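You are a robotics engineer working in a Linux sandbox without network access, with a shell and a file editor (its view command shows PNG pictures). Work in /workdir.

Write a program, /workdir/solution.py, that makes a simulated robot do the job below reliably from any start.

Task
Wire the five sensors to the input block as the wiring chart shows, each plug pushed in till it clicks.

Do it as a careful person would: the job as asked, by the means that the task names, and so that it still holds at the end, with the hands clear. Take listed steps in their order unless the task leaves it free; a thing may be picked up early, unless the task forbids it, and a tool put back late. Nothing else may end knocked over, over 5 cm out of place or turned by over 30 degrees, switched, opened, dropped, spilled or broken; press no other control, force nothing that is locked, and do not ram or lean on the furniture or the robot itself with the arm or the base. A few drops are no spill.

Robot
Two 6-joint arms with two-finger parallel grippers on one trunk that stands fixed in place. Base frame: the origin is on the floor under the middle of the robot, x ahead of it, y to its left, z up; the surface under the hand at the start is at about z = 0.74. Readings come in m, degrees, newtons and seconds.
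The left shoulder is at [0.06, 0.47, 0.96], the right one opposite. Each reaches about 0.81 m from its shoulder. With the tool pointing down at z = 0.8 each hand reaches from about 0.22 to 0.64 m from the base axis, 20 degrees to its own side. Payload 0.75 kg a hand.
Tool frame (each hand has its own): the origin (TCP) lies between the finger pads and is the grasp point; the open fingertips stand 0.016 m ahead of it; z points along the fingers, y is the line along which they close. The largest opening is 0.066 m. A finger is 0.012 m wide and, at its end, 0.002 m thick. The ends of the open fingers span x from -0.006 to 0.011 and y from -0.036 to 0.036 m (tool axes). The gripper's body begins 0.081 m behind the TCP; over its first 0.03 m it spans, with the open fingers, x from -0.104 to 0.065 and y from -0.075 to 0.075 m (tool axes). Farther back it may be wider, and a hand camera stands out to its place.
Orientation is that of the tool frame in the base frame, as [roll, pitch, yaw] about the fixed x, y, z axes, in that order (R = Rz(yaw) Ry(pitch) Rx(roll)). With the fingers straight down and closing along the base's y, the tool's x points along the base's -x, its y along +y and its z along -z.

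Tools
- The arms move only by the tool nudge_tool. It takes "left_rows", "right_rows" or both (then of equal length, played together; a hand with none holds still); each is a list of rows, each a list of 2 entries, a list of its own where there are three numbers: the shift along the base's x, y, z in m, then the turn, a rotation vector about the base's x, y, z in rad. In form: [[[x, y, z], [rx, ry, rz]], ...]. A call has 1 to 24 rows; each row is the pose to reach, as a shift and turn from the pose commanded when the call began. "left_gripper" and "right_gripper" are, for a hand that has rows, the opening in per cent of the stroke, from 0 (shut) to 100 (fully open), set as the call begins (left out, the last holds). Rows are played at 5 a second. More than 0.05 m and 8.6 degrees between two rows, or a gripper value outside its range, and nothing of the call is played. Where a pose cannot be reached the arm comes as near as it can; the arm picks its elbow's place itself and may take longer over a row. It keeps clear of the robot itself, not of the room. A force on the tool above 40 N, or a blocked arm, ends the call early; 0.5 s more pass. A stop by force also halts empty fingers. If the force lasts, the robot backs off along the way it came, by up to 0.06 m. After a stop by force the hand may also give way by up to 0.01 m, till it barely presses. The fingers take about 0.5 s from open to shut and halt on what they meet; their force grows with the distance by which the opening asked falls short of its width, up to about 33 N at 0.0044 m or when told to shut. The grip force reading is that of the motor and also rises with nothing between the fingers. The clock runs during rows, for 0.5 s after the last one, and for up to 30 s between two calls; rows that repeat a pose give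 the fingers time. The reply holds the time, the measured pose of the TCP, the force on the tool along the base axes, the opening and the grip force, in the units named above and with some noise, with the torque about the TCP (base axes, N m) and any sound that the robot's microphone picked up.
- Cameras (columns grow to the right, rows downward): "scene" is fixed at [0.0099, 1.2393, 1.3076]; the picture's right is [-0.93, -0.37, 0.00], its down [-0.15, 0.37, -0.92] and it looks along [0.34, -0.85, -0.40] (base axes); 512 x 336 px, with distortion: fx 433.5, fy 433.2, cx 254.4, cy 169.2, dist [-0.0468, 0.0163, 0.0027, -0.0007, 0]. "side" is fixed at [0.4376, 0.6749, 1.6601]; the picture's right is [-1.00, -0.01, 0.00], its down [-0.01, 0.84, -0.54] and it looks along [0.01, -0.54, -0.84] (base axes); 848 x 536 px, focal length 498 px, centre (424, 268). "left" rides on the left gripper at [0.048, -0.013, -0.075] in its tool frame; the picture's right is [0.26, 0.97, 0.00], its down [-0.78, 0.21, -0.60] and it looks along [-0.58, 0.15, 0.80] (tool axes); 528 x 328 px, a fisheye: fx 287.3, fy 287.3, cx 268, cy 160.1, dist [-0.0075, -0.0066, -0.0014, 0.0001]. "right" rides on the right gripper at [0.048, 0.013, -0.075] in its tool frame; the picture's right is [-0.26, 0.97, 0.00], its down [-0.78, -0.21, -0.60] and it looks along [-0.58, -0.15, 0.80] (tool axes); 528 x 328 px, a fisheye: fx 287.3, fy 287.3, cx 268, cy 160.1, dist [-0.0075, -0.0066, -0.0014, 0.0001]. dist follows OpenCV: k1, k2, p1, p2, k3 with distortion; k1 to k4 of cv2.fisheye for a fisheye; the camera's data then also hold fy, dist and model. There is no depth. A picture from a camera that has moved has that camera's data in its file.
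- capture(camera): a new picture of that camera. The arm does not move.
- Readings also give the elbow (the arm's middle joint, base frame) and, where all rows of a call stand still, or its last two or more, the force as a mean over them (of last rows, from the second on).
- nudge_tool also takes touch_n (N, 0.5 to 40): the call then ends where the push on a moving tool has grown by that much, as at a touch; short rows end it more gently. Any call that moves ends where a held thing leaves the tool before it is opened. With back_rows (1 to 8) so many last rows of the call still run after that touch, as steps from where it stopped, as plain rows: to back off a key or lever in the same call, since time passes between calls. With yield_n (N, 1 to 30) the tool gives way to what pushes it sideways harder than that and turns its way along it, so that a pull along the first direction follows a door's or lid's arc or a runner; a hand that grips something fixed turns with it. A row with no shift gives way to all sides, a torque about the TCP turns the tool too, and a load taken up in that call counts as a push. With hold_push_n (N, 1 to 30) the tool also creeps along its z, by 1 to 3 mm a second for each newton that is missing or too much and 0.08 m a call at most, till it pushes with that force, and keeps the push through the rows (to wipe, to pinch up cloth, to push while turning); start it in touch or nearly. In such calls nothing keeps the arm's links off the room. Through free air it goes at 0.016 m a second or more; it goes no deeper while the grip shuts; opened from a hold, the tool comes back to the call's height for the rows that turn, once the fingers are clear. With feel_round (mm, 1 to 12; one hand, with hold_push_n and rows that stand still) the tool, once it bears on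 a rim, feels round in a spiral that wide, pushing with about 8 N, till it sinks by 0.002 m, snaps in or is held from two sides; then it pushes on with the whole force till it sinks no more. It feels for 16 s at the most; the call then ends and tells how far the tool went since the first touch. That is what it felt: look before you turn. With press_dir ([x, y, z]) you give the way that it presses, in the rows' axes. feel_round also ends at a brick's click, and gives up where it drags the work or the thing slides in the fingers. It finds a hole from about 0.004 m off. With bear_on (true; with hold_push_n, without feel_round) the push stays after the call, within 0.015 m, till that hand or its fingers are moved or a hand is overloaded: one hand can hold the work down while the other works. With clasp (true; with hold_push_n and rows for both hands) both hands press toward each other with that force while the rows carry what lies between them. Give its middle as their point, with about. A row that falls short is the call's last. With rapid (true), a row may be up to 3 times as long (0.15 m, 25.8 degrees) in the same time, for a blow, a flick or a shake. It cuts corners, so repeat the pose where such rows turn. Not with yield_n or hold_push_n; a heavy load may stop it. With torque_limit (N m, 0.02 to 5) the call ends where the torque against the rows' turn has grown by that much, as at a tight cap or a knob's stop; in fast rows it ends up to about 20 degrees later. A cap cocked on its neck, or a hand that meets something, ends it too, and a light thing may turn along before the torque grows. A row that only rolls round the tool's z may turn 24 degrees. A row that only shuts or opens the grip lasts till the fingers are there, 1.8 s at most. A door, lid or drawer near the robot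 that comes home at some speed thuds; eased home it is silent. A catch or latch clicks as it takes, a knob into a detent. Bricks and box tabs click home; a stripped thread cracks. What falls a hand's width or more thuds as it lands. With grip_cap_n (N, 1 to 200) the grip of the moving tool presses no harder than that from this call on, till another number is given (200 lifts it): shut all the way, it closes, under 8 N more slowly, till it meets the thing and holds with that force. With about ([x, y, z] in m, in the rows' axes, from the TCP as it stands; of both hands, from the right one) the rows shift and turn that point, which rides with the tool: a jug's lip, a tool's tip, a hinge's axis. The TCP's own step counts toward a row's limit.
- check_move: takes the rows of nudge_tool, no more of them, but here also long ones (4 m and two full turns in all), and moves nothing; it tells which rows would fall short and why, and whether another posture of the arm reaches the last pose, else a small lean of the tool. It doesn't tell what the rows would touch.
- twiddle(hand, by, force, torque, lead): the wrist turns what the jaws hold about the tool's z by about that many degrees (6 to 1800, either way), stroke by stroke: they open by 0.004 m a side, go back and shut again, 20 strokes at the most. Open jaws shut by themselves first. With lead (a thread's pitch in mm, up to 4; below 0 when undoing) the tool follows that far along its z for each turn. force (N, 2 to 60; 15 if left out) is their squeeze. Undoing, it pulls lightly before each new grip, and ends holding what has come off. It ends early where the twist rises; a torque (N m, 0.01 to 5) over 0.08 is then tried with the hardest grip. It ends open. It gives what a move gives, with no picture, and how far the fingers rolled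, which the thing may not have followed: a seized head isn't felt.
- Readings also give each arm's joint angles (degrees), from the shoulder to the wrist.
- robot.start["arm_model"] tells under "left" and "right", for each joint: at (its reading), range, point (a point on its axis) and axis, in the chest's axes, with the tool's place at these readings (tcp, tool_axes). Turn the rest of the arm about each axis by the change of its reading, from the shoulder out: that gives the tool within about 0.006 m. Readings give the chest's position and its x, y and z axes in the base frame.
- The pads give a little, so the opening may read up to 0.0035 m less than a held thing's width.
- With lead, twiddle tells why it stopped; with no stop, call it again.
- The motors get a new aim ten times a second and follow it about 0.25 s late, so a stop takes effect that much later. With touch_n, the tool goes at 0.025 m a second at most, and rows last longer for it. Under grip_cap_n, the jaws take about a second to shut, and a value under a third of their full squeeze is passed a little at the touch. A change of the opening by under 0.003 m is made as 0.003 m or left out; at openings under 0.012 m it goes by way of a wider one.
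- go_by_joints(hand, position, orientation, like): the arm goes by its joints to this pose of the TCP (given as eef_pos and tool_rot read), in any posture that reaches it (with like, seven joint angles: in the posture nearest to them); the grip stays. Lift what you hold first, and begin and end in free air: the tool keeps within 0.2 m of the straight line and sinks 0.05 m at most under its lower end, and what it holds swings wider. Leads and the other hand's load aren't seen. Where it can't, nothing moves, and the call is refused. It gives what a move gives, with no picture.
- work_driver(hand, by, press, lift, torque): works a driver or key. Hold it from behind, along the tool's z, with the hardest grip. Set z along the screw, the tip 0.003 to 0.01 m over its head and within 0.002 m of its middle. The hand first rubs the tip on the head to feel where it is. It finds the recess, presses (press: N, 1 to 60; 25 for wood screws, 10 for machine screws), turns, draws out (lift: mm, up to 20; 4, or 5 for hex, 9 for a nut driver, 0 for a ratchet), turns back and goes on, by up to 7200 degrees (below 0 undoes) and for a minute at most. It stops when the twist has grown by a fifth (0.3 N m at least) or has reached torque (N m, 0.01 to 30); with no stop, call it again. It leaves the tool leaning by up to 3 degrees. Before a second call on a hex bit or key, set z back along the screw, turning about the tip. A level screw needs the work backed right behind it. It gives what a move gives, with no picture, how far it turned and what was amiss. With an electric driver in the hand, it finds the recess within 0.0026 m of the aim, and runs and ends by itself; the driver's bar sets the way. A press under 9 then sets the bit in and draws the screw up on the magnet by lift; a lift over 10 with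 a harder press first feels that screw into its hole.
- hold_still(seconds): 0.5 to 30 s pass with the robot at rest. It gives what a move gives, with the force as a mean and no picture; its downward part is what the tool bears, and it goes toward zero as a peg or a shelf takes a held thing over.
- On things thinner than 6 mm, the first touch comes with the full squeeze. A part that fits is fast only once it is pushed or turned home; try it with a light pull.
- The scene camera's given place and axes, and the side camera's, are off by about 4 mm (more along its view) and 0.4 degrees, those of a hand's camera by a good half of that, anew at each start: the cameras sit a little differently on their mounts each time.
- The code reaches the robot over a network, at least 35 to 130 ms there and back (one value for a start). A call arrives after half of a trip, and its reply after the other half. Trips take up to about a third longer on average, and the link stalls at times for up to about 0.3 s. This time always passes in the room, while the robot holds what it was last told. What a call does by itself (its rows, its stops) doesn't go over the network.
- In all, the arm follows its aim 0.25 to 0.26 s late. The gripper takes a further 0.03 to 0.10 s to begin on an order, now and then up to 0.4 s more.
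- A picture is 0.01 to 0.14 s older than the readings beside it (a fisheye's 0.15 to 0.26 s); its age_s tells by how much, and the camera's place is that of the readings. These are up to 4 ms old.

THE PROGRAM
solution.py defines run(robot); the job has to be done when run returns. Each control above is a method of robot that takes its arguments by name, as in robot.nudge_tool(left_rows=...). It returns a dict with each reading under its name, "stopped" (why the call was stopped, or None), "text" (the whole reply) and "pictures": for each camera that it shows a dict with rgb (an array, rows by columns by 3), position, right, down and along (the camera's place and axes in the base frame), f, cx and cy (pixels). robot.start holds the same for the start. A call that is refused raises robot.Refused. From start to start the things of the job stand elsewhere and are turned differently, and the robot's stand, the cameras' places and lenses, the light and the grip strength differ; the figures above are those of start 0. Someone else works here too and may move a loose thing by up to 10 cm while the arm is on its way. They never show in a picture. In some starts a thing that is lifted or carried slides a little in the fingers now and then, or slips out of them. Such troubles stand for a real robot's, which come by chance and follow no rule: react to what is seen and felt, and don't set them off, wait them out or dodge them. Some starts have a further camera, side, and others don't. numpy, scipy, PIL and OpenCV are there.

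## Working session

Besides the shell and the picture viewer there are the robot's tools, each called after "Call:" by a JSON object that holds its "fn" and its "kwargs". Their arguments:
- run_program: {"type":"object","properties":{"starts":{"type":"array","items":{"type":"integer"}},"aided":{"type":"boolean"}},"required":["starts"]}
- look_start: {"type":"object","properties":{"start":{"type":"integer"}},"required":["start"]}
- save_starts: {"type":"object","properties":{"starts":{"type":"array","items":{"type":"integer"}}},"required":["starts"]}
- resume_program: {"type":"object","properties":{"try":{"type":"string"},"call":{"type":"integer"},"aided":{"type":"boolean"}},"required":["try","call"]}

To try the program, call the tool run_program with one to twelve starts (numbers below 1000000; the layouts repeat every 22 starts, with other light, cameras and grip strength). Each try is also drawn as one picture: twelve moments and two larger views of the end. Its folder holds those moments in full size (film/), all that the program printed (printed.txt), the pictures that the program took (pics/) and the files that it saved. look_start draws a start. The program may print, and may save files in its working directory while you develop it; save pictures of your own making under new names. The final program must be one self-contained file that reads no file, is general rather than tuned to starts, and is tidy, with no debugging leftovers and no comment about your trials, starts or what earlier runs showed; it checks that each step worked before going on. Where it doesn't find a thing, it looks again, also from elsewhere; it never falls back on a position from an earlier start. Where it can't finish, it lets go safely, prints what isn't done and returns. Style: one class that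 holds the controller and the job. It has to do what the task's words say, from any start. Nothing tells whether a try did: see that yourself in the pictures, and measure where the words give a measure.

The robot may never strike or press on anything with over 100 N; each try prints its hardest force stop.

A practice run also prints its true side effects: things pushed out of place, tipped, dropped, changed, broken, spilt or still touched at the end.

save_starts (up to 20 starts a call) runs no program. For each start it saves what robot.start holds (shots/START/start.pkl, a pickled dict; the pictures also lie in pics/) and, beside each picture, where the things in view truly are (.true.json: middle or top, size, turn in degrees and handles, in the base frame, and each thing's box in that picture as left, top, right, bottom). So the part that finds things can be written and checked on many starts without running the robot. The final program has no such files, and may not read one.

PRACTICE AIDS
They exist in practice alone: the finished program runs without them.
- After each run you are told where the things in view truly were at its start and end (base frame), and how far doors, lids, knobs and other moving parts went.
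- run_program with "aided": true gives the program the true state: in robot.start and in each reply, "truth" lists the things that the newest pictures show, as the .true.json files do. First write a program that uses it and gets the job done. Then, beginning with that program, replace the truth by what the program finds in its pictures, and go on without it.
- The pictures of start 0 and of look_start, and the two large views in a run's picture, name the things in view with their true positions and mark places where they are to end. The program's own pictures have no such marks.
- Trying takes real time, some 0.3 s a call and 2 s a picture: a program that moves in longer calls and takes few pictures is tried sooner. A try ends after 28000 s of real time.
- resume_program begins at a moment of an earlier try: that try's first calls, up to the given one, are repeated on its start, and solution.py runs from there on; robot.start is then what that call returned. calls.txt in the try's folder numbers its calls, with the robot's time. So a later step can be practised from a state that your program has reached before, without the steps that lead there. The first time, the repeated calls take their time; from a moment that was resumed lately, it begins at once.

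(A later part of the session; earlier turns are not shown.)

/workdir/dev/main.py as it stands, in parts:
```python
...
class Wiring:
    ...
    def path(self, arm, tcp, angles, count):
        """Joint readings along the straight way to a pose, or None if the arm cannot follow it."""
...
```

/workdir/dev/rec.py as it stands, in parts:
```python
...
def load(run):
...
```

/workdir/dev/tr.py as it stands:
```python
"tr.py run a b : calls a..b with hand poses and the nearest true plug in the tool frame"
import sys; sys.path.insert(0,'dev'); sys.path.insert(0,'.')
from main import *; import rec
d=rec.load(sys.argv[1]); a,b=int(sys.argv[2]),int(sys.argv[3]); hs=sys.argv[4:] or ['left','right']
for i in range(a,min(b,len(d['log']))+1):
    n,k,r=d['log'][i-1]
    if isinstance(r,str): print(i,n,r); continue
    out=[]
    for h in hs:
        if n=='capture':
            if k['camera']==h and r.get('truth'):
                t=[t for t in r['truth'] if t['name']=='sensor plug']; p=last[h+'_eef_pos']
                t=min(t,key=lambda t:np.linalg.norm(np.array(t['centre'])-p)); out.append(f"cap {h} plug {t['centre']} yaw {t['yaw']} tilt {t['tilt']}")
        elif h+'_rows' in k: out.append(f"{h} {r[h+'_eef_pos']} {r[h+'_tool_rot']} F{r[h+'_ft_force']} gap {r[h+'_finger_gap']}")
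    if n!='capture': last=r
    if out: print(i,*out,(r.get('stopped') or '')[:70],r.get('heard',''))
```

View /workdir/v/a.png

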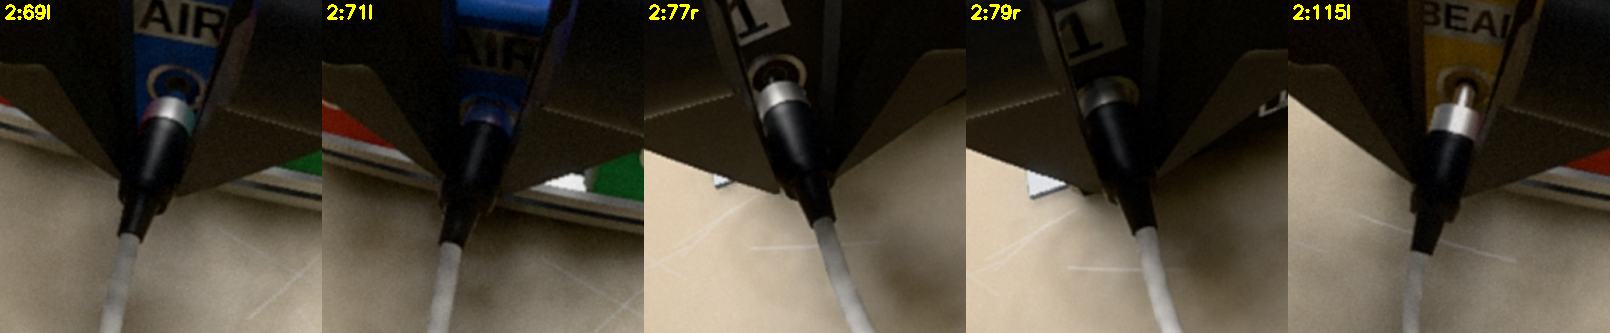

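```bash
cd /workdir; sed -i 's/^for i in range(a,min/last=[r for n,k,r in d["log"][:a] if n!="capture"][-1]\nfor i in range(a,min/' dev/tr.py; python dev/tr.py 2 62 72 left; python dev/tr.py 2 104 118 left; python - <<'E'
import sys; sys.path.insert(0,'dev')
import rec,numpy as np
d=rec.load('2')
for i in range(107,118):
    n,k,r=d['log'][i-1]; print(i,n,[ (t['centre'],t['tilt']) for t in r.get('truth',[]) if t['name']=='sensor plug' and t['centre'][2]>0.75], r.get('left_grip_force'))
print(d['log'][115][2]['text'][-400:])
E
```

```text
62 left [0.3616, 0.2975, 0.7571] [-178.5, 10.8, -90.5] F[-4.2, 1.5, 14.6] gap 0.0199  
63 left [0.3629, 0.2975, 0.757] [-178.2, 10.7, -90.5] F[-1.9, 1.3, 13.7] gap 0.0125  
64 left [0.3641, 0.2832, 0.8239] [-178.2, 11.3, -90.2] F[-0.7, 1.3, -4.8] gap 0.0125  
65 left [0.4615, 0.3388, 0.8241] [178.5, 10.1, 174.0] F[-7.2, 1.6, 1.6] gap 0.0125  
66 left [0.4674, 0.3415, 0.802] [177.6, 11.8, 174.3] F[1.3, -0.6, 3.0] gap 0.0125  
67 left [0.4774, 0.339, 0.8004] [177.6, 11.5, 174.1] F[-5.9, 1.2, 0.4] gap 0.0125  
68 left [0.4865, 0.3385, 0.801] [177.4, 11.5, 174.0] F[-7.0, 2.6, 1.6] gap 0.0125  
69 cap left plug [0.487, 0.344, 0.79] yaw -113.0 tilt 89  
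70 left [0.5017, 0.3392, 0.8012] [175.3, 8.5, 174.8] F[1.4, -0.7, 6.7] gap 0.0118 stopped in row 4 (left hand): it sank and bears again, or is held from snap
71 cap left plug [0.5, 0.345, 0.79] yaw -89.0 tilt 90  
72 left [0.5026, 0.3403, 0.8015] [175.4, 8.7, 174.8] F[3.0, -0.2, 4.3] gap 0.0234  
104 cap left plug [0.379, 0.436, 0.747] yaw 2.0 tilt 90  
105 left [0.3811, 0.4324, 0.8339] [-178.5, 12.1, -93.1] F[-0.4, 1.0, 1.8] gap 0.0244  
106 left [0.3804, 0.4307, 0.7906] [-178.7, 11.6, -93.4] F[1.7, -0.7, 4.1] gap 0.0244  
107 left [0.3816, 0.4293, 0.774] [-179.0, 11.0, -93.1] F[-5.1, 0.8, 2.2] gap 0.0244  
108 left [0.3812, 0.4295, 0.7575] [-178.7, 11.0, -93.2] F[0.7, 0.0, 10.4] gap 0.0244  
109 left [0.3809, 0.4294, 0.7575] [-178.7, 11.1, -93.4] F[0.1, 0.8, 9.0] gap 0.0125  
110 left [0.3822, 0.4181, 0.8257] [-178.8, 11.7, -92.9] F[-0.5, 0.8, -5.5] gap 0.0118  
111 left [0.4635, 0.4424, 0.826] [178.7, 9.8, 174.1] F[-5.7, 0.2, 2.4] gap 0.0116  
112 left [0.4693, 0.4462, 0.8011] [177.2, 11.4, 174.2] F[0.8, 0.8, 3.4] gap 0.0116  
113 left [0.4763, 0.4457, 0.7998] [177.2, 10.9, 173.6] F[-6.7, 0.4, 0.8] gap 0.0116  
114 left [0.4868, 0.4449, 0.8012] [177.2, 11.0, 173.6] F[-7.2, 0.2, 1.3] gap 0.0116  
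115 cap left plug [0.489, 0.449, 0.783] yaw -38.0 tilt 112  
116 left [0.5007, 0.446, 0.7982] [177.8, 6.8, 174.6] F[-2.4, -0.5, 2.3] gap 0.0118 stopped in row 4 (left hand): it sank and bears again, or is held from 
117 left [0.502, 0.4476, 0.8086] [178.2, 2.4, 175.2] F[-22.3, -0.8, -10.7] gap 0.0118  
107 nudge_tool [([0.402, -0.234, 0.762], 90), ([0.5, 0.345, 0.79], 91), ([0.5, 0.0, 0.789], 92)] 0.1
108 nudge_tool [([0.402, -0.234, 0.762], 90), ([0.5, 0.345, 0.79], 91), ([0.5, 0.0, 0.789], 92)] 0.0
109 nudge_tool [([0.402, -0.234, 0.762], 90), ([0.5, 0.345, 0.79], 91), ([0.5, 0.0, 0.789], 92)] 32.8
110 nudge_tool [([0.379, 0.424, 0.808], 112), ([0.403, -0.219, 0.815], 90), ([0.5, 0.345, 0.79], 91), ([0.5, 0.0, 0.789], 92)] 32.8
111 nudge_tool [([0.466, 0.445, 0.808], 111), ([0.466, -0.043, 0.811], 89), ([0.5, 0.345, 0.79], 91), ([0.5, 0.0, 0.789], 92)] 32.7
112 nudge_tool [([0.472, 0.451, 0.783], 112), ([0.466, -0.043, 0.811], 89), ([0.5, 0.345, 0.79], 91), ([0.5, 0.0, 0.789], 92)] 32.9
113 nudge_tool [([0.478, 0.45, 0.782], 112), ([0.466, -0.043, 0.811], 89), ([0.5, 0.345, 0.79], 91), ([0.5, 0.0, 0.789], 92)] 33.1
114 nudge_tool [([0.489, 0.449, 0.783], 112), ([0.466, -0.043, 0.811], 89), ([0.5, 0.345, 0.79], 91), ([0.5, 0.0, 0.789], 92)] 33.0
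115 capture [([0.489, 0.449, 0.783], 112), ([0.466, -0.043, 0.811], 89), ([0.5, 0.345, 0.79], 91), ([0.5, 0.0, 0.789], 92)] None
116 nudge_tool [([0.494, 0.449, 0.781], 113), ([0.466, -0.042, 0.81], 89), ([0.5, 0.345, 0.79], 91), ([0.5, 0.0, 0.789], 92)] 33.2
117 nudge_tool [([0.493, 0.449, 0.792], 86), ([0.465, -0.042, 0.81], 89), ([0.5, 0.345, 0.79], 91), ([0.5, 0.0, 0.789], 92)] 33.0
llow a turn about the tool's z of: [170.0, -170.0]
the left tool went since the first touch: [0.0087, 0.0, -0.0008]
chest position: [-0.0001, -0.0, 0.96]
chest axes: [[1.0, -0.0001, 0.0001], [0.0001, 1.0, 0.0001], [-0.0001, -0.0001, 1.0]]
stops so far: 1, the hardest at 40 N
stopped in row 4 (left hand): it sank and bears again, or is held from two sides; the commanded pose is now the measured one
```

```bash
cd /workdir; cat solution.py; sed -n 1,480p dev/main.py
```

```text
import sys; sys.path.insert(0,'/workdir/dev')
import main, rec, traceback, numpy as np
def run(robot):
    r=rec.Rec(robot); w=main.Wiring(r); views=[]; log=open('log.txt','w')
    main.print=lambda *a: print(f'[{len(r.log)}]',*a,file=log,flush=True)
    look=w.look
    def look2(arm,*a,**k):
        v=look(arm,*a,**k); views.append((len(r.log),arm.name,v)); return v
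    w.look=look2
    move=w.move
    def move2(*g,**k):
        n=len(r.log); ok=move(*g,**k)
        main.print('   move',len(r.log)-n,ok,[(a.name,p.round(3).tolist(),np.degrees(o).round().tolist(),((a.tcp-p)*1e3).round(1).tolist()) for a,p,o in g],w.reply['stopped'] or '',w.reply.get('heard','')); return ok
    w.move=move2
    try: w.work()
    except Exception: traceback.print_exc(file=sys.stdout)
    finally:
        r.save(dict(faces=w.faces,chart=w.chart,arms=[{k:v for k,v in vars(a).items() if k not in('studied','plugs')} for a in w.arms],views=[(i,n,{k:x for k,x in vars(v).items() if k not in('rgb','free')}) for i,n,v in views]))
"""Wire five sensors to an input block as the wiring chart shows."""
from itertools import product
from types import SimpleNamespace as Record

import cv2
import numpy as np
from scipy.ndimage import binary_fill_holes, distance_transform_edt, map_coordinates
from scipy.optimize import least_squares, linear_sum_assignment, minimize
from scipy.spatial.transform import Rotation

# Lengths are in m, angles in rad.
DEG = np.pi / 180
TABLE = 0.74
SOCKET_Z = TABLE + 0.0485
PLUG_Z = TABLE + 0.007
SENSORS = {'BEAM': (190, 145, 30), 'GUARD': (165, 35, 25), 'AIR': (25, 80, 170),
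           'DISC': (25, 130, 60), 'SPEED': (185, 180, 165)}
BEIGE = np.array([185., 160., 120.])
SLOTS = {'rail': (np.arange(5) - 2) * 0.052, 'block': (np.arange(6) - 2.5) * 0.042}
LABEL_V, RING_W = 0.0226, 0.0014
# Half width, front, back and top of the boxes that a device fills.
BOXES = {'rail': [(0.125, 0, 0.04, 0.085), (0.12, 0.005, 0.035, 0.105), (0.145, -0.002, 0.042, 0.02)],
         'block': [(0.127, 0, 0.038, 0.085)]}
CHART_LEAN, CHART_SWATCH, CHART_NUMBER = 30 * DEG, -0.166, 0.128
CHART_ROWS = 0.2215 - 0.0408 * np.arange(5)
DIGIT_RATIO = 0.44
# Rear, front, radius and lightness of a plug's cable, boot, body, collar and pin.
PLUG_PARTS = [(-0.05, -0.025, 0.0025, 0.9), (-0.025, -0.015, 0.0037, 0.25), (-0.015, 0.0075, 0.0068, 0.2),
              (0.0075, 0.016, 0.0062, 0.7), (0.016, 0.0245, 0.0025, 0.7)]
CELL = 0.001

DOWN = np.diag([-1., 1., -1.])
JOINTS = [0, 1, 3, 4, 5, 6]
DEAD_BAND = np.array([0.1, 0.62, 0.38, 0.1, 0.2, 0.08]) * DEG
TIP = np.array([0.0036, 0, 0.016])
STROKE = 0.066
STAND_FRONT, STAND_TOP = 0.16, 0.88
SEATED = 0.017
CARRY_Z = TABLE + 0.075
TUG = 0.03


# ---------------------------------------------------------------- geometry

def spin(vector):
    return cv2.Rodrigues(np.asarray(vector, float))[0]


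def turn_between(start, end):
    return Rotation.from_matrix(end @ start.T).as_rotvec()


def wrap(angle):
    return (angle + np.pi) % (2 * np.pi) - np.pi


def heading(yaw):
    return np.array([np.cos(yaw), np.sin(yaw), 0.])


def attitude(yaw, tilt, roll):
    """Tool axes: the camera faces along yaw, tilt swings the fingers ahead, roll to the left."""
    return Rotation.from_euler('ZXY', [yaw, roll, -tilt]).as_matrix() @ DOWN


def angles_of(axes):
    yaw, roll, tilt = Rotation.from_matrix(axes @ DOWN).as_euler('ZXY')
    return np.array([yaw, -tilt, roll])


def square_up(matrix):
    u, _, vt = np.linalg.svd(np.asarray(matrix, float))
    return u @ vt


def forward(model, q):
    """TCP, tool axes and Jacobian at the joint angles q."""
    axes, shift, lines, points = np.eye(3), np.zeros(3), [], []
    for line, point, angle in zip(model.lines, model.points, q - model.q):
        lines.append(axes @ line)
        points.append(axes @ point + shift)
        step = spin(line * angle)
        shift = shift + axes @ (point - step @ point)
        axes = axes @ step
    tcp, lines = axes @ model.tcp + shift, np.array(lines)
    return tcp, axes @ model.axes, np.vstack([np.cross(lines, tcp - points).T, lines.T])


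def inverse(model, tcp, axes, q):
    """Joint angles near q for a pose, or None if it is out of reach."""
    for _ in range(25):
        at, has, jacobian = forward(model, q)
        error = np.r_[tcp - at, turn_between(has, axes)]
        if np.abs(error).max() < 2e-5:
            return q if np.all((q > model.low) & (q < model.high)) else None
        step = np.linalg.solve(jacobian.T @ jacobian + 1e-6 * np.eye(6), jacobian.T @ error)
        q = q + step * min(1, 0.3 / np.abs(step).max())
    return None


def on_face(face, u, v, w=0.):
    """Points of a device's face (x, y, yaw): u to the right, v above the sockets, w inward."""
    x, y, yaw = face
    u, v, w = np.broadcast_arrays(u, v, w)
    return np.stack([x + u * np.sin(yaw) + w * np.cos(yaw),
                     y - u * np.cos(yaw) + w * np.sin(yaw), SOCKET_Z + v], -1)


def on_chart(foot, u, v):
    """Points of the chart, which leans back from its foot (x, y, yaw): u to the right, v up the sheet."""
    return on_face(foot, u, TABLE - SOCKET_Z + v * np.cos(CHART_LEAN), v * np.sin(CHART_LEAN))


# ---------------------------------------------------------------- pictures

def project(view, points):
    """Pixels of points in a hand camera's fisheye picture."""
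    local = (np.asarray(points, float) - view.place) @ view.axes
    radius = np.hypot(local[..., 0], local[..., 1]) + 1e-12
    angle = np.arctan2(radius, local[..., 2])
    scale = view.f * angle * np.polyval(view.lens, np.minimum(angle, 1.3) ** 2) / radius
    return view.centre + local[..., :2] * scale[..., None]


def sample(view, image, points):
    """The image's values at a grid of points, and where the camera has a free sight of them."""
    pixels = project(view, points).astype(np.float32)
    return (cv2.remap(image, pixels, None, cv2.INTER_CUBIC),
            cv2.remap(view.free, pixels, None, cv2.INTER_NEAREST) > 0)


def grey(rgb):
    return rgb.mean(-1)


def vividness(rgb):
    return rgb.max(-1) - rgb.min(-1)


def hue(rgb, reference):
    ratio = np.log((np.maximum(rgb, 0) + 12) / (reference + 12)).astype(np.float32)
    return ratio[..., ::2] - ratio[..., 1:2]


def mosaic(views, images, points):
    """The mean of several pictures at a grid of points, and where any of them has a free sight."""
    samples = [sample(view, image, points) for view, image in zip(views, images)]
    count = np.sum([seen for _, seen in samples], 0, dtype=np.float32)
    total = np.sum([np.atleast_3d(patch) * seen[..., None] for patch, seen in samples], 0)
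    return total / np.maximum(count, 1)[..., None], count > 0


def best_match(image, seen, pattern):
    """Correlation, column and row (to a fraction of a pixel) of the pattern's best place in what is seen."""
    image, pattern, seen = np.atleast_3d(image), np.atleast_3d(pattern), seen.astype(np.float32)
    slide = lambda a, b: cv2.matchTemplate(np.ascontiguousarray(a), np.ascontiguousarray(b), cv2.TM_CCORR)
    box = np.ones(pattern.shape[:2], np.float32)
    count = np.maximum(slide(seen, box), 1)
    both = spread = own = 0
    for a, b in zip(np.moveaxis(image, -1, 0), np.moveaxis(pattern, -1, 0)):
        a, b = (a - a.mean()) * seen, b - b.mean()
        sum_a, sum_b = slide(a, box), slide(seen, b)
        both = both + slide(a, b) - sum_a * sum_b / count
        spread = spread + slide(a * a, box) - sum_a ** 2 / count
        own = own + slide(seen, b * b) - sum_b ** 2 / count
    scores = both / np.sqrt(np.maximum(spread * own, 1e-6)) * np.clip(2 * count / box.size - 0.6, 0, 1)
    _, score, _, (j, i) = cv2.minMaxLoc(scores)
    if not (0 < i < scores.shape[0] - 1 and 0 < j < scores.shape[1] - 1):
        return -1, j, i
    top = lambda a, b, c: 0.5 * (a - c) / min(a - 2 * b + c, -1e-9)
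    return score, j + top(*scores[i, j - 1:j + 2]), i + top(*scores[i - 1:i + 2, j])


def grid(half_width, half_height, step):
    """Coordinates, to the right and upward, of the pixels of a patch about its middle."""
    n, m = round(half_width / step), round(half_height / step)
    return np.meshgrid(np.arange(-n, n + 1) * step, np.arange(m, -m - 1, -1) * step)


def render(painter, u, v, step):
    """A painter's picture on a grid, with smooth edges."""
    thirds = (-step / 3, 0, step / 3)
    return np.mean([painter(u + a, v + b) for a in thirds for b in thirds], 0).astype(np.float32)


def paint_face(kind, u, v):
    image = np.empty(u.shape + (3,))
    image[:] = BEIGE
    if kind == 'block':
        image[(abs(u) < 0.127) & (v > -0.048)] = 35
    for index, slot in enumerate(SLOTS[kind]):
        across, radius = abs(u - slot), np.hypot(u - slot, v)
        if kind == 'block':
            image[(across < 0.01025) & (abs(v - LABEL_V) < 0.00825)] = 150
        else:
            image[(across < 0.020) & (v > -0.027)] = list(SENSORS.values())[index]
            image[(across < 0.0177) & (abs(v - LABEL_V) < 0.0065)] = 150
            image[radius < 0.0033] = 40
        image[(radius > 0.0075) & (radius < 0.0097)] = 170
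    return image


def find_face(view, kind, y):
    """Search a picture for a device near y. Gives the score and the face (x, y, yaw)."""
    step, drop = 0.003, -0.009
    u, v = grid(0.141, 0.045, step)
    pattern = cv2.GaussianBlur(render(lambda a, b: paint_face(kind, a, b), u, v + drop, step), (0, 0), 0.6)
    table = np.median(view.rgb[view.free > 0], 0)
    if kind == 'rail':
        image, pattern = hue(view.rgb, table), hue(pattern, BEIGE)
    else:
        image, pattern = grey(view.rgb), grey(pattern)
    wide, high = grid(0.42, 0.069, step)
    best = (-1, None)
    for x in np.arange(0.40, 0.72, 0.025):
        for yaw in np.arange(-16, 17, 4) * DEG:
            score, j, i = best_match(*sample(view, image, on_face((x, y, yaw), wide, high + drop)), pattern)
            if score > best[0]:
                middle = on_face((x, y, yaw), wide[0, 0] + j * step - u[0, 0], high[0, 0] - i * step - v[0, 0])
                ray = middle - view.place
                middle = view.place + ray * (SOCKET_Z - view.place[2]) / ray[2]
                best = (score, np.array([middle[0], middle[1], yaw]))
    return best


def face_marks(view, kind, face, reach):
    """Socket rings and labels seen within reach of their expected places, as (u, v, w, column, row)."""
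    step, marks = 0.0005, []
    for index, slot in enumerate(SLOTS[kind]):
        white = kind == 'rail' and index == 4
        channel = grey if kind == 'block' or white else vividness
        label = (LABEL_V, 0, 0.0145 if kind == 'block' else 0.0195, 0.010)
        for v0, w0, width, height in [(0, 0, 0.007, 0.007)] if white else [(0, -RING_W, 0.013, 0.013), label]:
            corner = project(view, on_face(face, slot + np.array([0, step, 0]), v0 + np.array([0, 0, step]), w0))
            across, down = np.linalg.norm(corner[1:] - corner[0], axis=1)
            wide, high = grid(width + reach, height + reach, step)
            patch, seen = sample(view, view.rgb, on_face(face, slot + wide, v0 + high, w0))
            if min(across, down) < 0.2 or seen.mean() < 0.3:
                continue
            u, v = grid(width, height, step)
            pattern = channel(render(lambda a, b: paint_face(kind, a, b), slot + u, v0 + v, step))
            pattern = cv2.GaussianBlur(pattern, (0, 0), 0.7 / across, sigmaY=0.7 / down)
            score, j, i = best_match(channel(patch), seen, pattern)
            if score > 0.55 and seen[int(i):int(i) + u.shape[0], int(j):int(j) + u.shape[1]].mean() > 0.95:
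                found = on_face(face, slot + wide[0, 0] + j * step - u[0, 0], v0 + high[0, 0] - i * step - v[0, 0], w0)
                marks.append([slot, v0, w0, *project(view, found)])
    return np.array(marks).reshape(-1, 5)


def paint_chart(u, v):
    image = np.full(u.shape + (3,), 200.)
    for row, colour in zip(CHART_ROWS, SENSORS.values()):
        image[(abs(v - row) < 0.0165) & (abs(u - CHART_SWATCH) < 0.0165)] = 110
        image[(abs(v - row) < 0.011) & (abs(u + 0.098) < 0.042)] = 130
        image[(abs(v - row) < 0.0165) & (abs(u - CHART_NUMBER) < 0.0235)] = 30
        image[(abs(v - row) < 0.012) & (abs(u - CHART_NUMBER) < 0.007)] = 120
    return image


def find_chart(views):
    """Search pictures for the chart. Gives the score and the middle of its foot as (x, y, yaw)."""
    step, rise = 0.005, CHART_ROWS.mean()
    u, v = grid(0.19, 0.11, step)
    pattern = cv2.GaussianBlur(grey(render(paint_chart, u, v + rise, step)), (0, 0), 0.6)
    images = [cv2.GaussianBlur(view.rgb.min(-1), (0, 0), 1) for view in views]
    wide, high = grid(0.52, 0.125, step)
    best = (-1, None)
    for x in np.arange(0.48, 0.88, 0.016):
        for yaw in np.arange(-36, 37, 6) * DEG:
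            foot = (x, views[0].place[1], yaw)
            score, j, i = best_match(*mosaic(views, images, on_chart(foot, wide, high + rise)), pattern)
            if score > best[0]:
                best = (score, np.r_[on_chart(foot, wide[0, 0] + j * step - u[0, 0], 0)[:2], yaw])

    def misfit(foot):
        patch, seen = mosaic(views, images, on_chart(foot, u, v + rise))
        return -np.corrcoef(patch[seen, 0], pattern[seen])[0, 1]

    if best[1] is None:
        return best
    fit = minimize(misfit, best[1], method='Nelder-Mead', options=dict(
        initial_simplex=best[1] + np.diag([0.01, 0.005, 0.05, 0])[:, :3], xatol=3e-4, fatol=1e-3))
    return -fit.fun, fit.x


def read_chart(views, foot, digits):
    """The input's index for each sensor's index, or None where a row is not legible."""
    step, hues, scores = 0.001, [], []
    for row in CHART_ROWS:
        u, v = grid(0.008, 0.008, step)
        colours = [mosaic(views, [view.rgb for view in views], on_chart(foot, u + shift, v + row + 0.004))
                   for shift in (CHART_SWATCH, 0.03)]
        if not all(seen.any() for _, seen in colours):
            return None
        hues.append(hue(*[np.median(patch[seen], 0) for patch, seen in colours]))
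        u, v = grid(0.02, 0.022, step)
        patches = [sample(view, grey(view.rgb), on_chart(foot, u + CHART_NUMBER, v + row)) for view in views]
        scores.append([max(best_match(*patch, -digit)[0] for patch in patches) for digit in digits])
    known = hue(np.array(list(SENSORS.values())), np.full(3, 180))
    _, rows = linear_sum_assignment(np.linalg.norm(known[:, None] - hues, axis=-1))
    scores = np.array(scores)[rows]
    second, first = np.sort(scores)[:, -2:].T
    inputs = scores.argmax(1)
    print(first.round(2), (first - second).round(2), rows)
    return inputs if len(set(inputs)) == 5 and first.min() > 0.6 and (first - second).min() > 0.03 else None


def block_digits(views, face):
    """The numbers over the block's inputs, at the size of those on the chart."""
    u, v = grid(0.011, 0.015, 0.001)
    digits = []
    for slot in SLOTS['block']:
        points = on_face(face, slot + u * DIGIT_RATIO, LABEL_V + v * DIGIT_RATIO)
        sights = [(*sample(view, grey(view.rgb), points), np.linalg.norm(view.place - points[0, 0])) for view in views]
        patch = min(sights, key=lambda sight: sight[2] - 10 * sight[1].mean())[0]
        digits.append(cv2.GaussianBlur(patch, (0, 0), 0.7))
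    return digits


def solid(face, box, spacing=0.02):
    """Points all over a box (half width, front, back, top above the table) that stands at a face."""
    half, front, back, top = box
    u = np.linspace(-half, half, int(2 * half / spacing) + 2)
    return on_face(face, *np.meshgrid(u, TABLE - SOCKET_Z + np.array([0, top]), [front, back])).reshape(-1, 3)


def top_view(view, faces, centre, reach):
    """The table within reach (along x and y) of centre as a map with 1 mm cells.

    Its tones are lightness and warmth, both 1 on the bare top; clutter marks what lies on it.
    """
    free = view.free.copy()
    for kind, face in faces.items():
        for box in BOXES[kind]:
            cv2.fillConvexPoly(free, cv2.convexHull(project(view, solid(face, box)).round().astype(np.int32)), 0)
    u, v = grid(*reach, CELL)
    points = np.dstack([centre[0] + u, centre[1] - v, 0 * u + PLUG_Z])
    rgb, seen = sample(Record(**{**vars(view), 'free': free}), view.rgb, points)
    colours = rgb[seen] if seen.any() else rgb.reshape(-1, 3)
    warm = colours[:, 0] - colours[:, 2]
    table = np.median(colours[warm >= np.percentile(warm, 45)], 0) + 1
    rgb = rgb / table
    light = np.minimum(grey(rgb), 1.15)
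    pale = np.clip((rgb[..., 2] - rgb[..., 0]) / (0.27 * np.maximum(light, 0.3)), 0, 1)
    matt = cv2.morphologyEx(light, cv2.MORPH_OPEN, np.ones((5, 5), np.uint8))
    bare = (1 - pale) * np.clip((light - 0.3) / 0.25, 0, 1)
    return Record(tones=np.dstack([matt, bare]).astype(np.float32), seen=seen, origin=points[0, 0, :2], camera=view.place)


def read_map(top, image, poses, u, v):
    """A top view's values at u ahead and v to the left of each pose (x, y, yaw)."""
    x, y, yaw = np.reshape(poses, (-1, 3)).T[..., None]
    u, v = u.ravel(), v.ravel()
    cells = (np.dstack([x + u * np.cos(yaw) - v * np.sin(yaw), y + u * np.sin(yaw) + v * np.cos(yaw)])
             - top.origin) / CELL
    return cv2.remap(image.astype(np.float32), cells.astype(np.float32), None, cv2.INTER_LINEAR)


def paint_plug(u, v):
    """Tones of a plug that points along u."""
    tones = np.ones(u.shape + (2,)) * (0.85, 1)
    for rear, front, radius, light in PLUG_PARTS:
        tones[(u > rear) & (u <= front) & (abs(v) < radius)] = (light, 0)
    return tones


def plug_matcher(top, step):
    """A function that tells how well plugs lying at poses (x, y, yaw) fit a top view."""
    u, v = grid(0.033, 0.0105, step)
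    u, share = u - 0.003, np.array([1, 0.5])
    pattern = render(paint_plug, u, v, max(step, 0.002)).reshape(1, -1, 2)
    image = np.dstack([top.tones, top.seen]).astype(np.float32)

    def match(poses):
        patch = read_map(top, image, poses, u, v)
        seen = patch[..., 2:] > 0.99
        weight = seen / np.maximum(seen.sum(1, keepdims=True), 1)
        a, b = [c - (c * weight).sum(1, keepdims=True) for c in (patch[..., :2], pattern)]
        total = lambda c: (c * weight * share).sum((1, 2))
        return total(a * b) / np.sqrt(total(a * a) * total(b * b) + 1e-6) * np.clip(2.5 * seen.mean((1, 2)) - 1.1, 0, 1)

    return match


def find_plugs(top):
    """Plugs lying in a top view, best first."""
    dark = ((top.tones[..., 0] < 0.55) & top.seen).astype(np.float32)
    spots = (cv2.blur(dark, (5, 5)) > 0.8) & (cv2.blur(dark + ~top.seen * np.float32(0.5), (51, 51)) < 0.55)
    spots = top.origin + np.argwhere(spots[::3, ::3])[:, ::-1] * 3 * CELL
    rough, fine, yaws = plug_matcher(top, 0.003), plug_matcher(top, 0.001), np.arange(0, 360, 10) * DEG
    guesses = []
    for spot in spots[:2000]:
        poses = np.c_[spot + 0.004 * np.c_[np.cos(yaws), np.sin(yaws)], yaws]
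        scores = rough(poses)
        guesses.append((scores.max(), poses[scores.argmax()]))
    plugs, tried = [], []
    for score, pose in sorted(guesses, key=lambda guess: -guess[0]):
        if score < 0.45 or any(np.linalg.norm((pose - other)[:2]) < 0.008 and abs(wrap(pose - other)[2]) < 0.5
                               for other in tried):
            continue
        tried.append(pose)
        fit = minimize(lambda p: -fine(p)[0], pose, method='Nelder-Mead', options=dict(
            initial_simplex=pose + np.diag([0.002, 0.002, 0.1, 0])[:, :3], xatol=1e-4, fatol=1e-3))
        if -fit.fun > 0.62:
            plugs.append(Record(place=np.r_[fit.x[:2], PLUG_Z], yaw=wrap(fit.x[2]), score=-fit.fun, top=top))
    return distinct(plugs)


def distinct(plugs):
    """The best of each group of finds that claim the same plug body."""
    kept = []
    for plug in sorted(plugs, key=lambda plug: -plug.score):
        body = plug.place + np.outer([-0.012, -0.004, 0.004], heading(plug.yaw))
        if all(np.linalg.norm(body[:, None] - other, axis=-1).min() > 0.009 for _, other in kept):
            kept.append((plug, body))
    return [plug for plug, _ in kept]


def finger_room(plug):
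    """The best place for the fingers beside a plug: cost, place along it, opening and sideways shift."""
    clutter, options = (1 - plug.top.tones[..., 1]) * plug.top.seen, []
    for along in (-0.004, -0.007, -0.010, -0.001, 0.002):
        cost, inner = 40 * abs(along + 0.004), []
        for side in (1, -1):
            u, v = np.meshgrid(along + np.arange(-7, 8) * CELL, np.arange(0.0075, 0.0201, CELL / 2))
            strip = read_map(plug.top, clutter, [*plug.place[:2], plug.yaw], u, side * v).reshape(u.shape)
            blocked = np.r_[np.sort(strip, axis=1)[:, -2] > 0.55, True]
            first = blocked[:5].argmin()
            room = (first + blocked[first:].argmax()) * CELL / 2 + 0.0005
            cost += 4 * max(0, 1 - room / 0.008) ** 2
            inner.append(np.clip(0.0055 + room / 2, 0.0085, 0.012))
        options.append((cost, along, inner[0] + inner[1], (inner[0] - inner[1]) / 2))
    return min(options)


def hand_points(opening):
    """Points that outline the gripper, in the tool frame; the first eight are on the fingertips."""
    points = [[x, y * side, TIP[2] - rise] for rise in (0, 0.012, 0.025, 0.04, 0.052, 0.065) for side in (1, -1)
              for x in (-0.0016 - max(0.2 * rise, 0.7 * rise - 0.02), 0.0088 + 0.33 * rise)
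              for y in (opening / 2, opening / 2 + 0.002 + 0.3 * rise)]
    for z in (-0.081, -0.111):
        points += [[x, y, z] for x in (-0.025, 0.025) for y in np.linspace(-0.075, 0.075, 7)]
        points += [[x, y, z] for x in (-0.104, -0.078, -0.052, 0.065) for y in (-0.035, 0, 0.035)]
    return np.array(points)


def finger_outline(side):
    """Points on the edges of the open fingers' inner faces, in the tool frame."""
    points = []
    for y, front, rear in ((-side, 0.085, 0.359), (side, 0.20, 0.308)):
        corners = np.array([[-0.0016 - 0.03 * front, -0.014], [-0.0016, 0.016],
                            [0.0088, 0.016], [0.0088 + 0.02 * rear, -0.004]])
        for a, b, count in zip(corners, corners[1:], (10, 6, 10)):
            points += [[x, 0.0333 * y, z] for x, z in a + np.linspace(0.15, 0.85, count)[:, None] * (b - a)]
    return np.array(points)


# ---------------------------------------------------------------- controller and job

class Wiring:
    def __init__(self, robot):
        self.robot = robot
        self.left, self.right = self.make_arm('left', 1, 'rail'), self.make_arm('right', -1, 'block')
        self.arms = (self.left, self.right)
        self.faces, self.chart = {}, None
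        self.read(robot.start)

    # ------------------------------------------------------------ moving

    def make_arm(self, name, side, device):
        start = self.robot.start
        given, chest = start['arm_model'][name], np.array(start['chest position'])
        low, high = np.radians(given['range'])[JOINTS].T
        lines = np.array(given['axis'])[JOINTS]
        model = Record(q=np.radians(given['at'])[JOINTS], low=low + 0.02, high=high - 0.02,
                       lines=lines / np.linalg.norm(lines, axis=1)[:, None],
                       points=np.array(given['point'])[JOINTS] + chest,
                       tcp=np.array(given['tcp']) + chest, axes=square_up(given['tool_axes']).T)
        return Record(name=name, side=side, device=device, model=model, offset=np.zeros(6), lag=np.zeros(6),
                      mount=np.zeros(3), twist=np.zeros(3), free=None, studied=[], plugs=[], filled=[], held=None)
```

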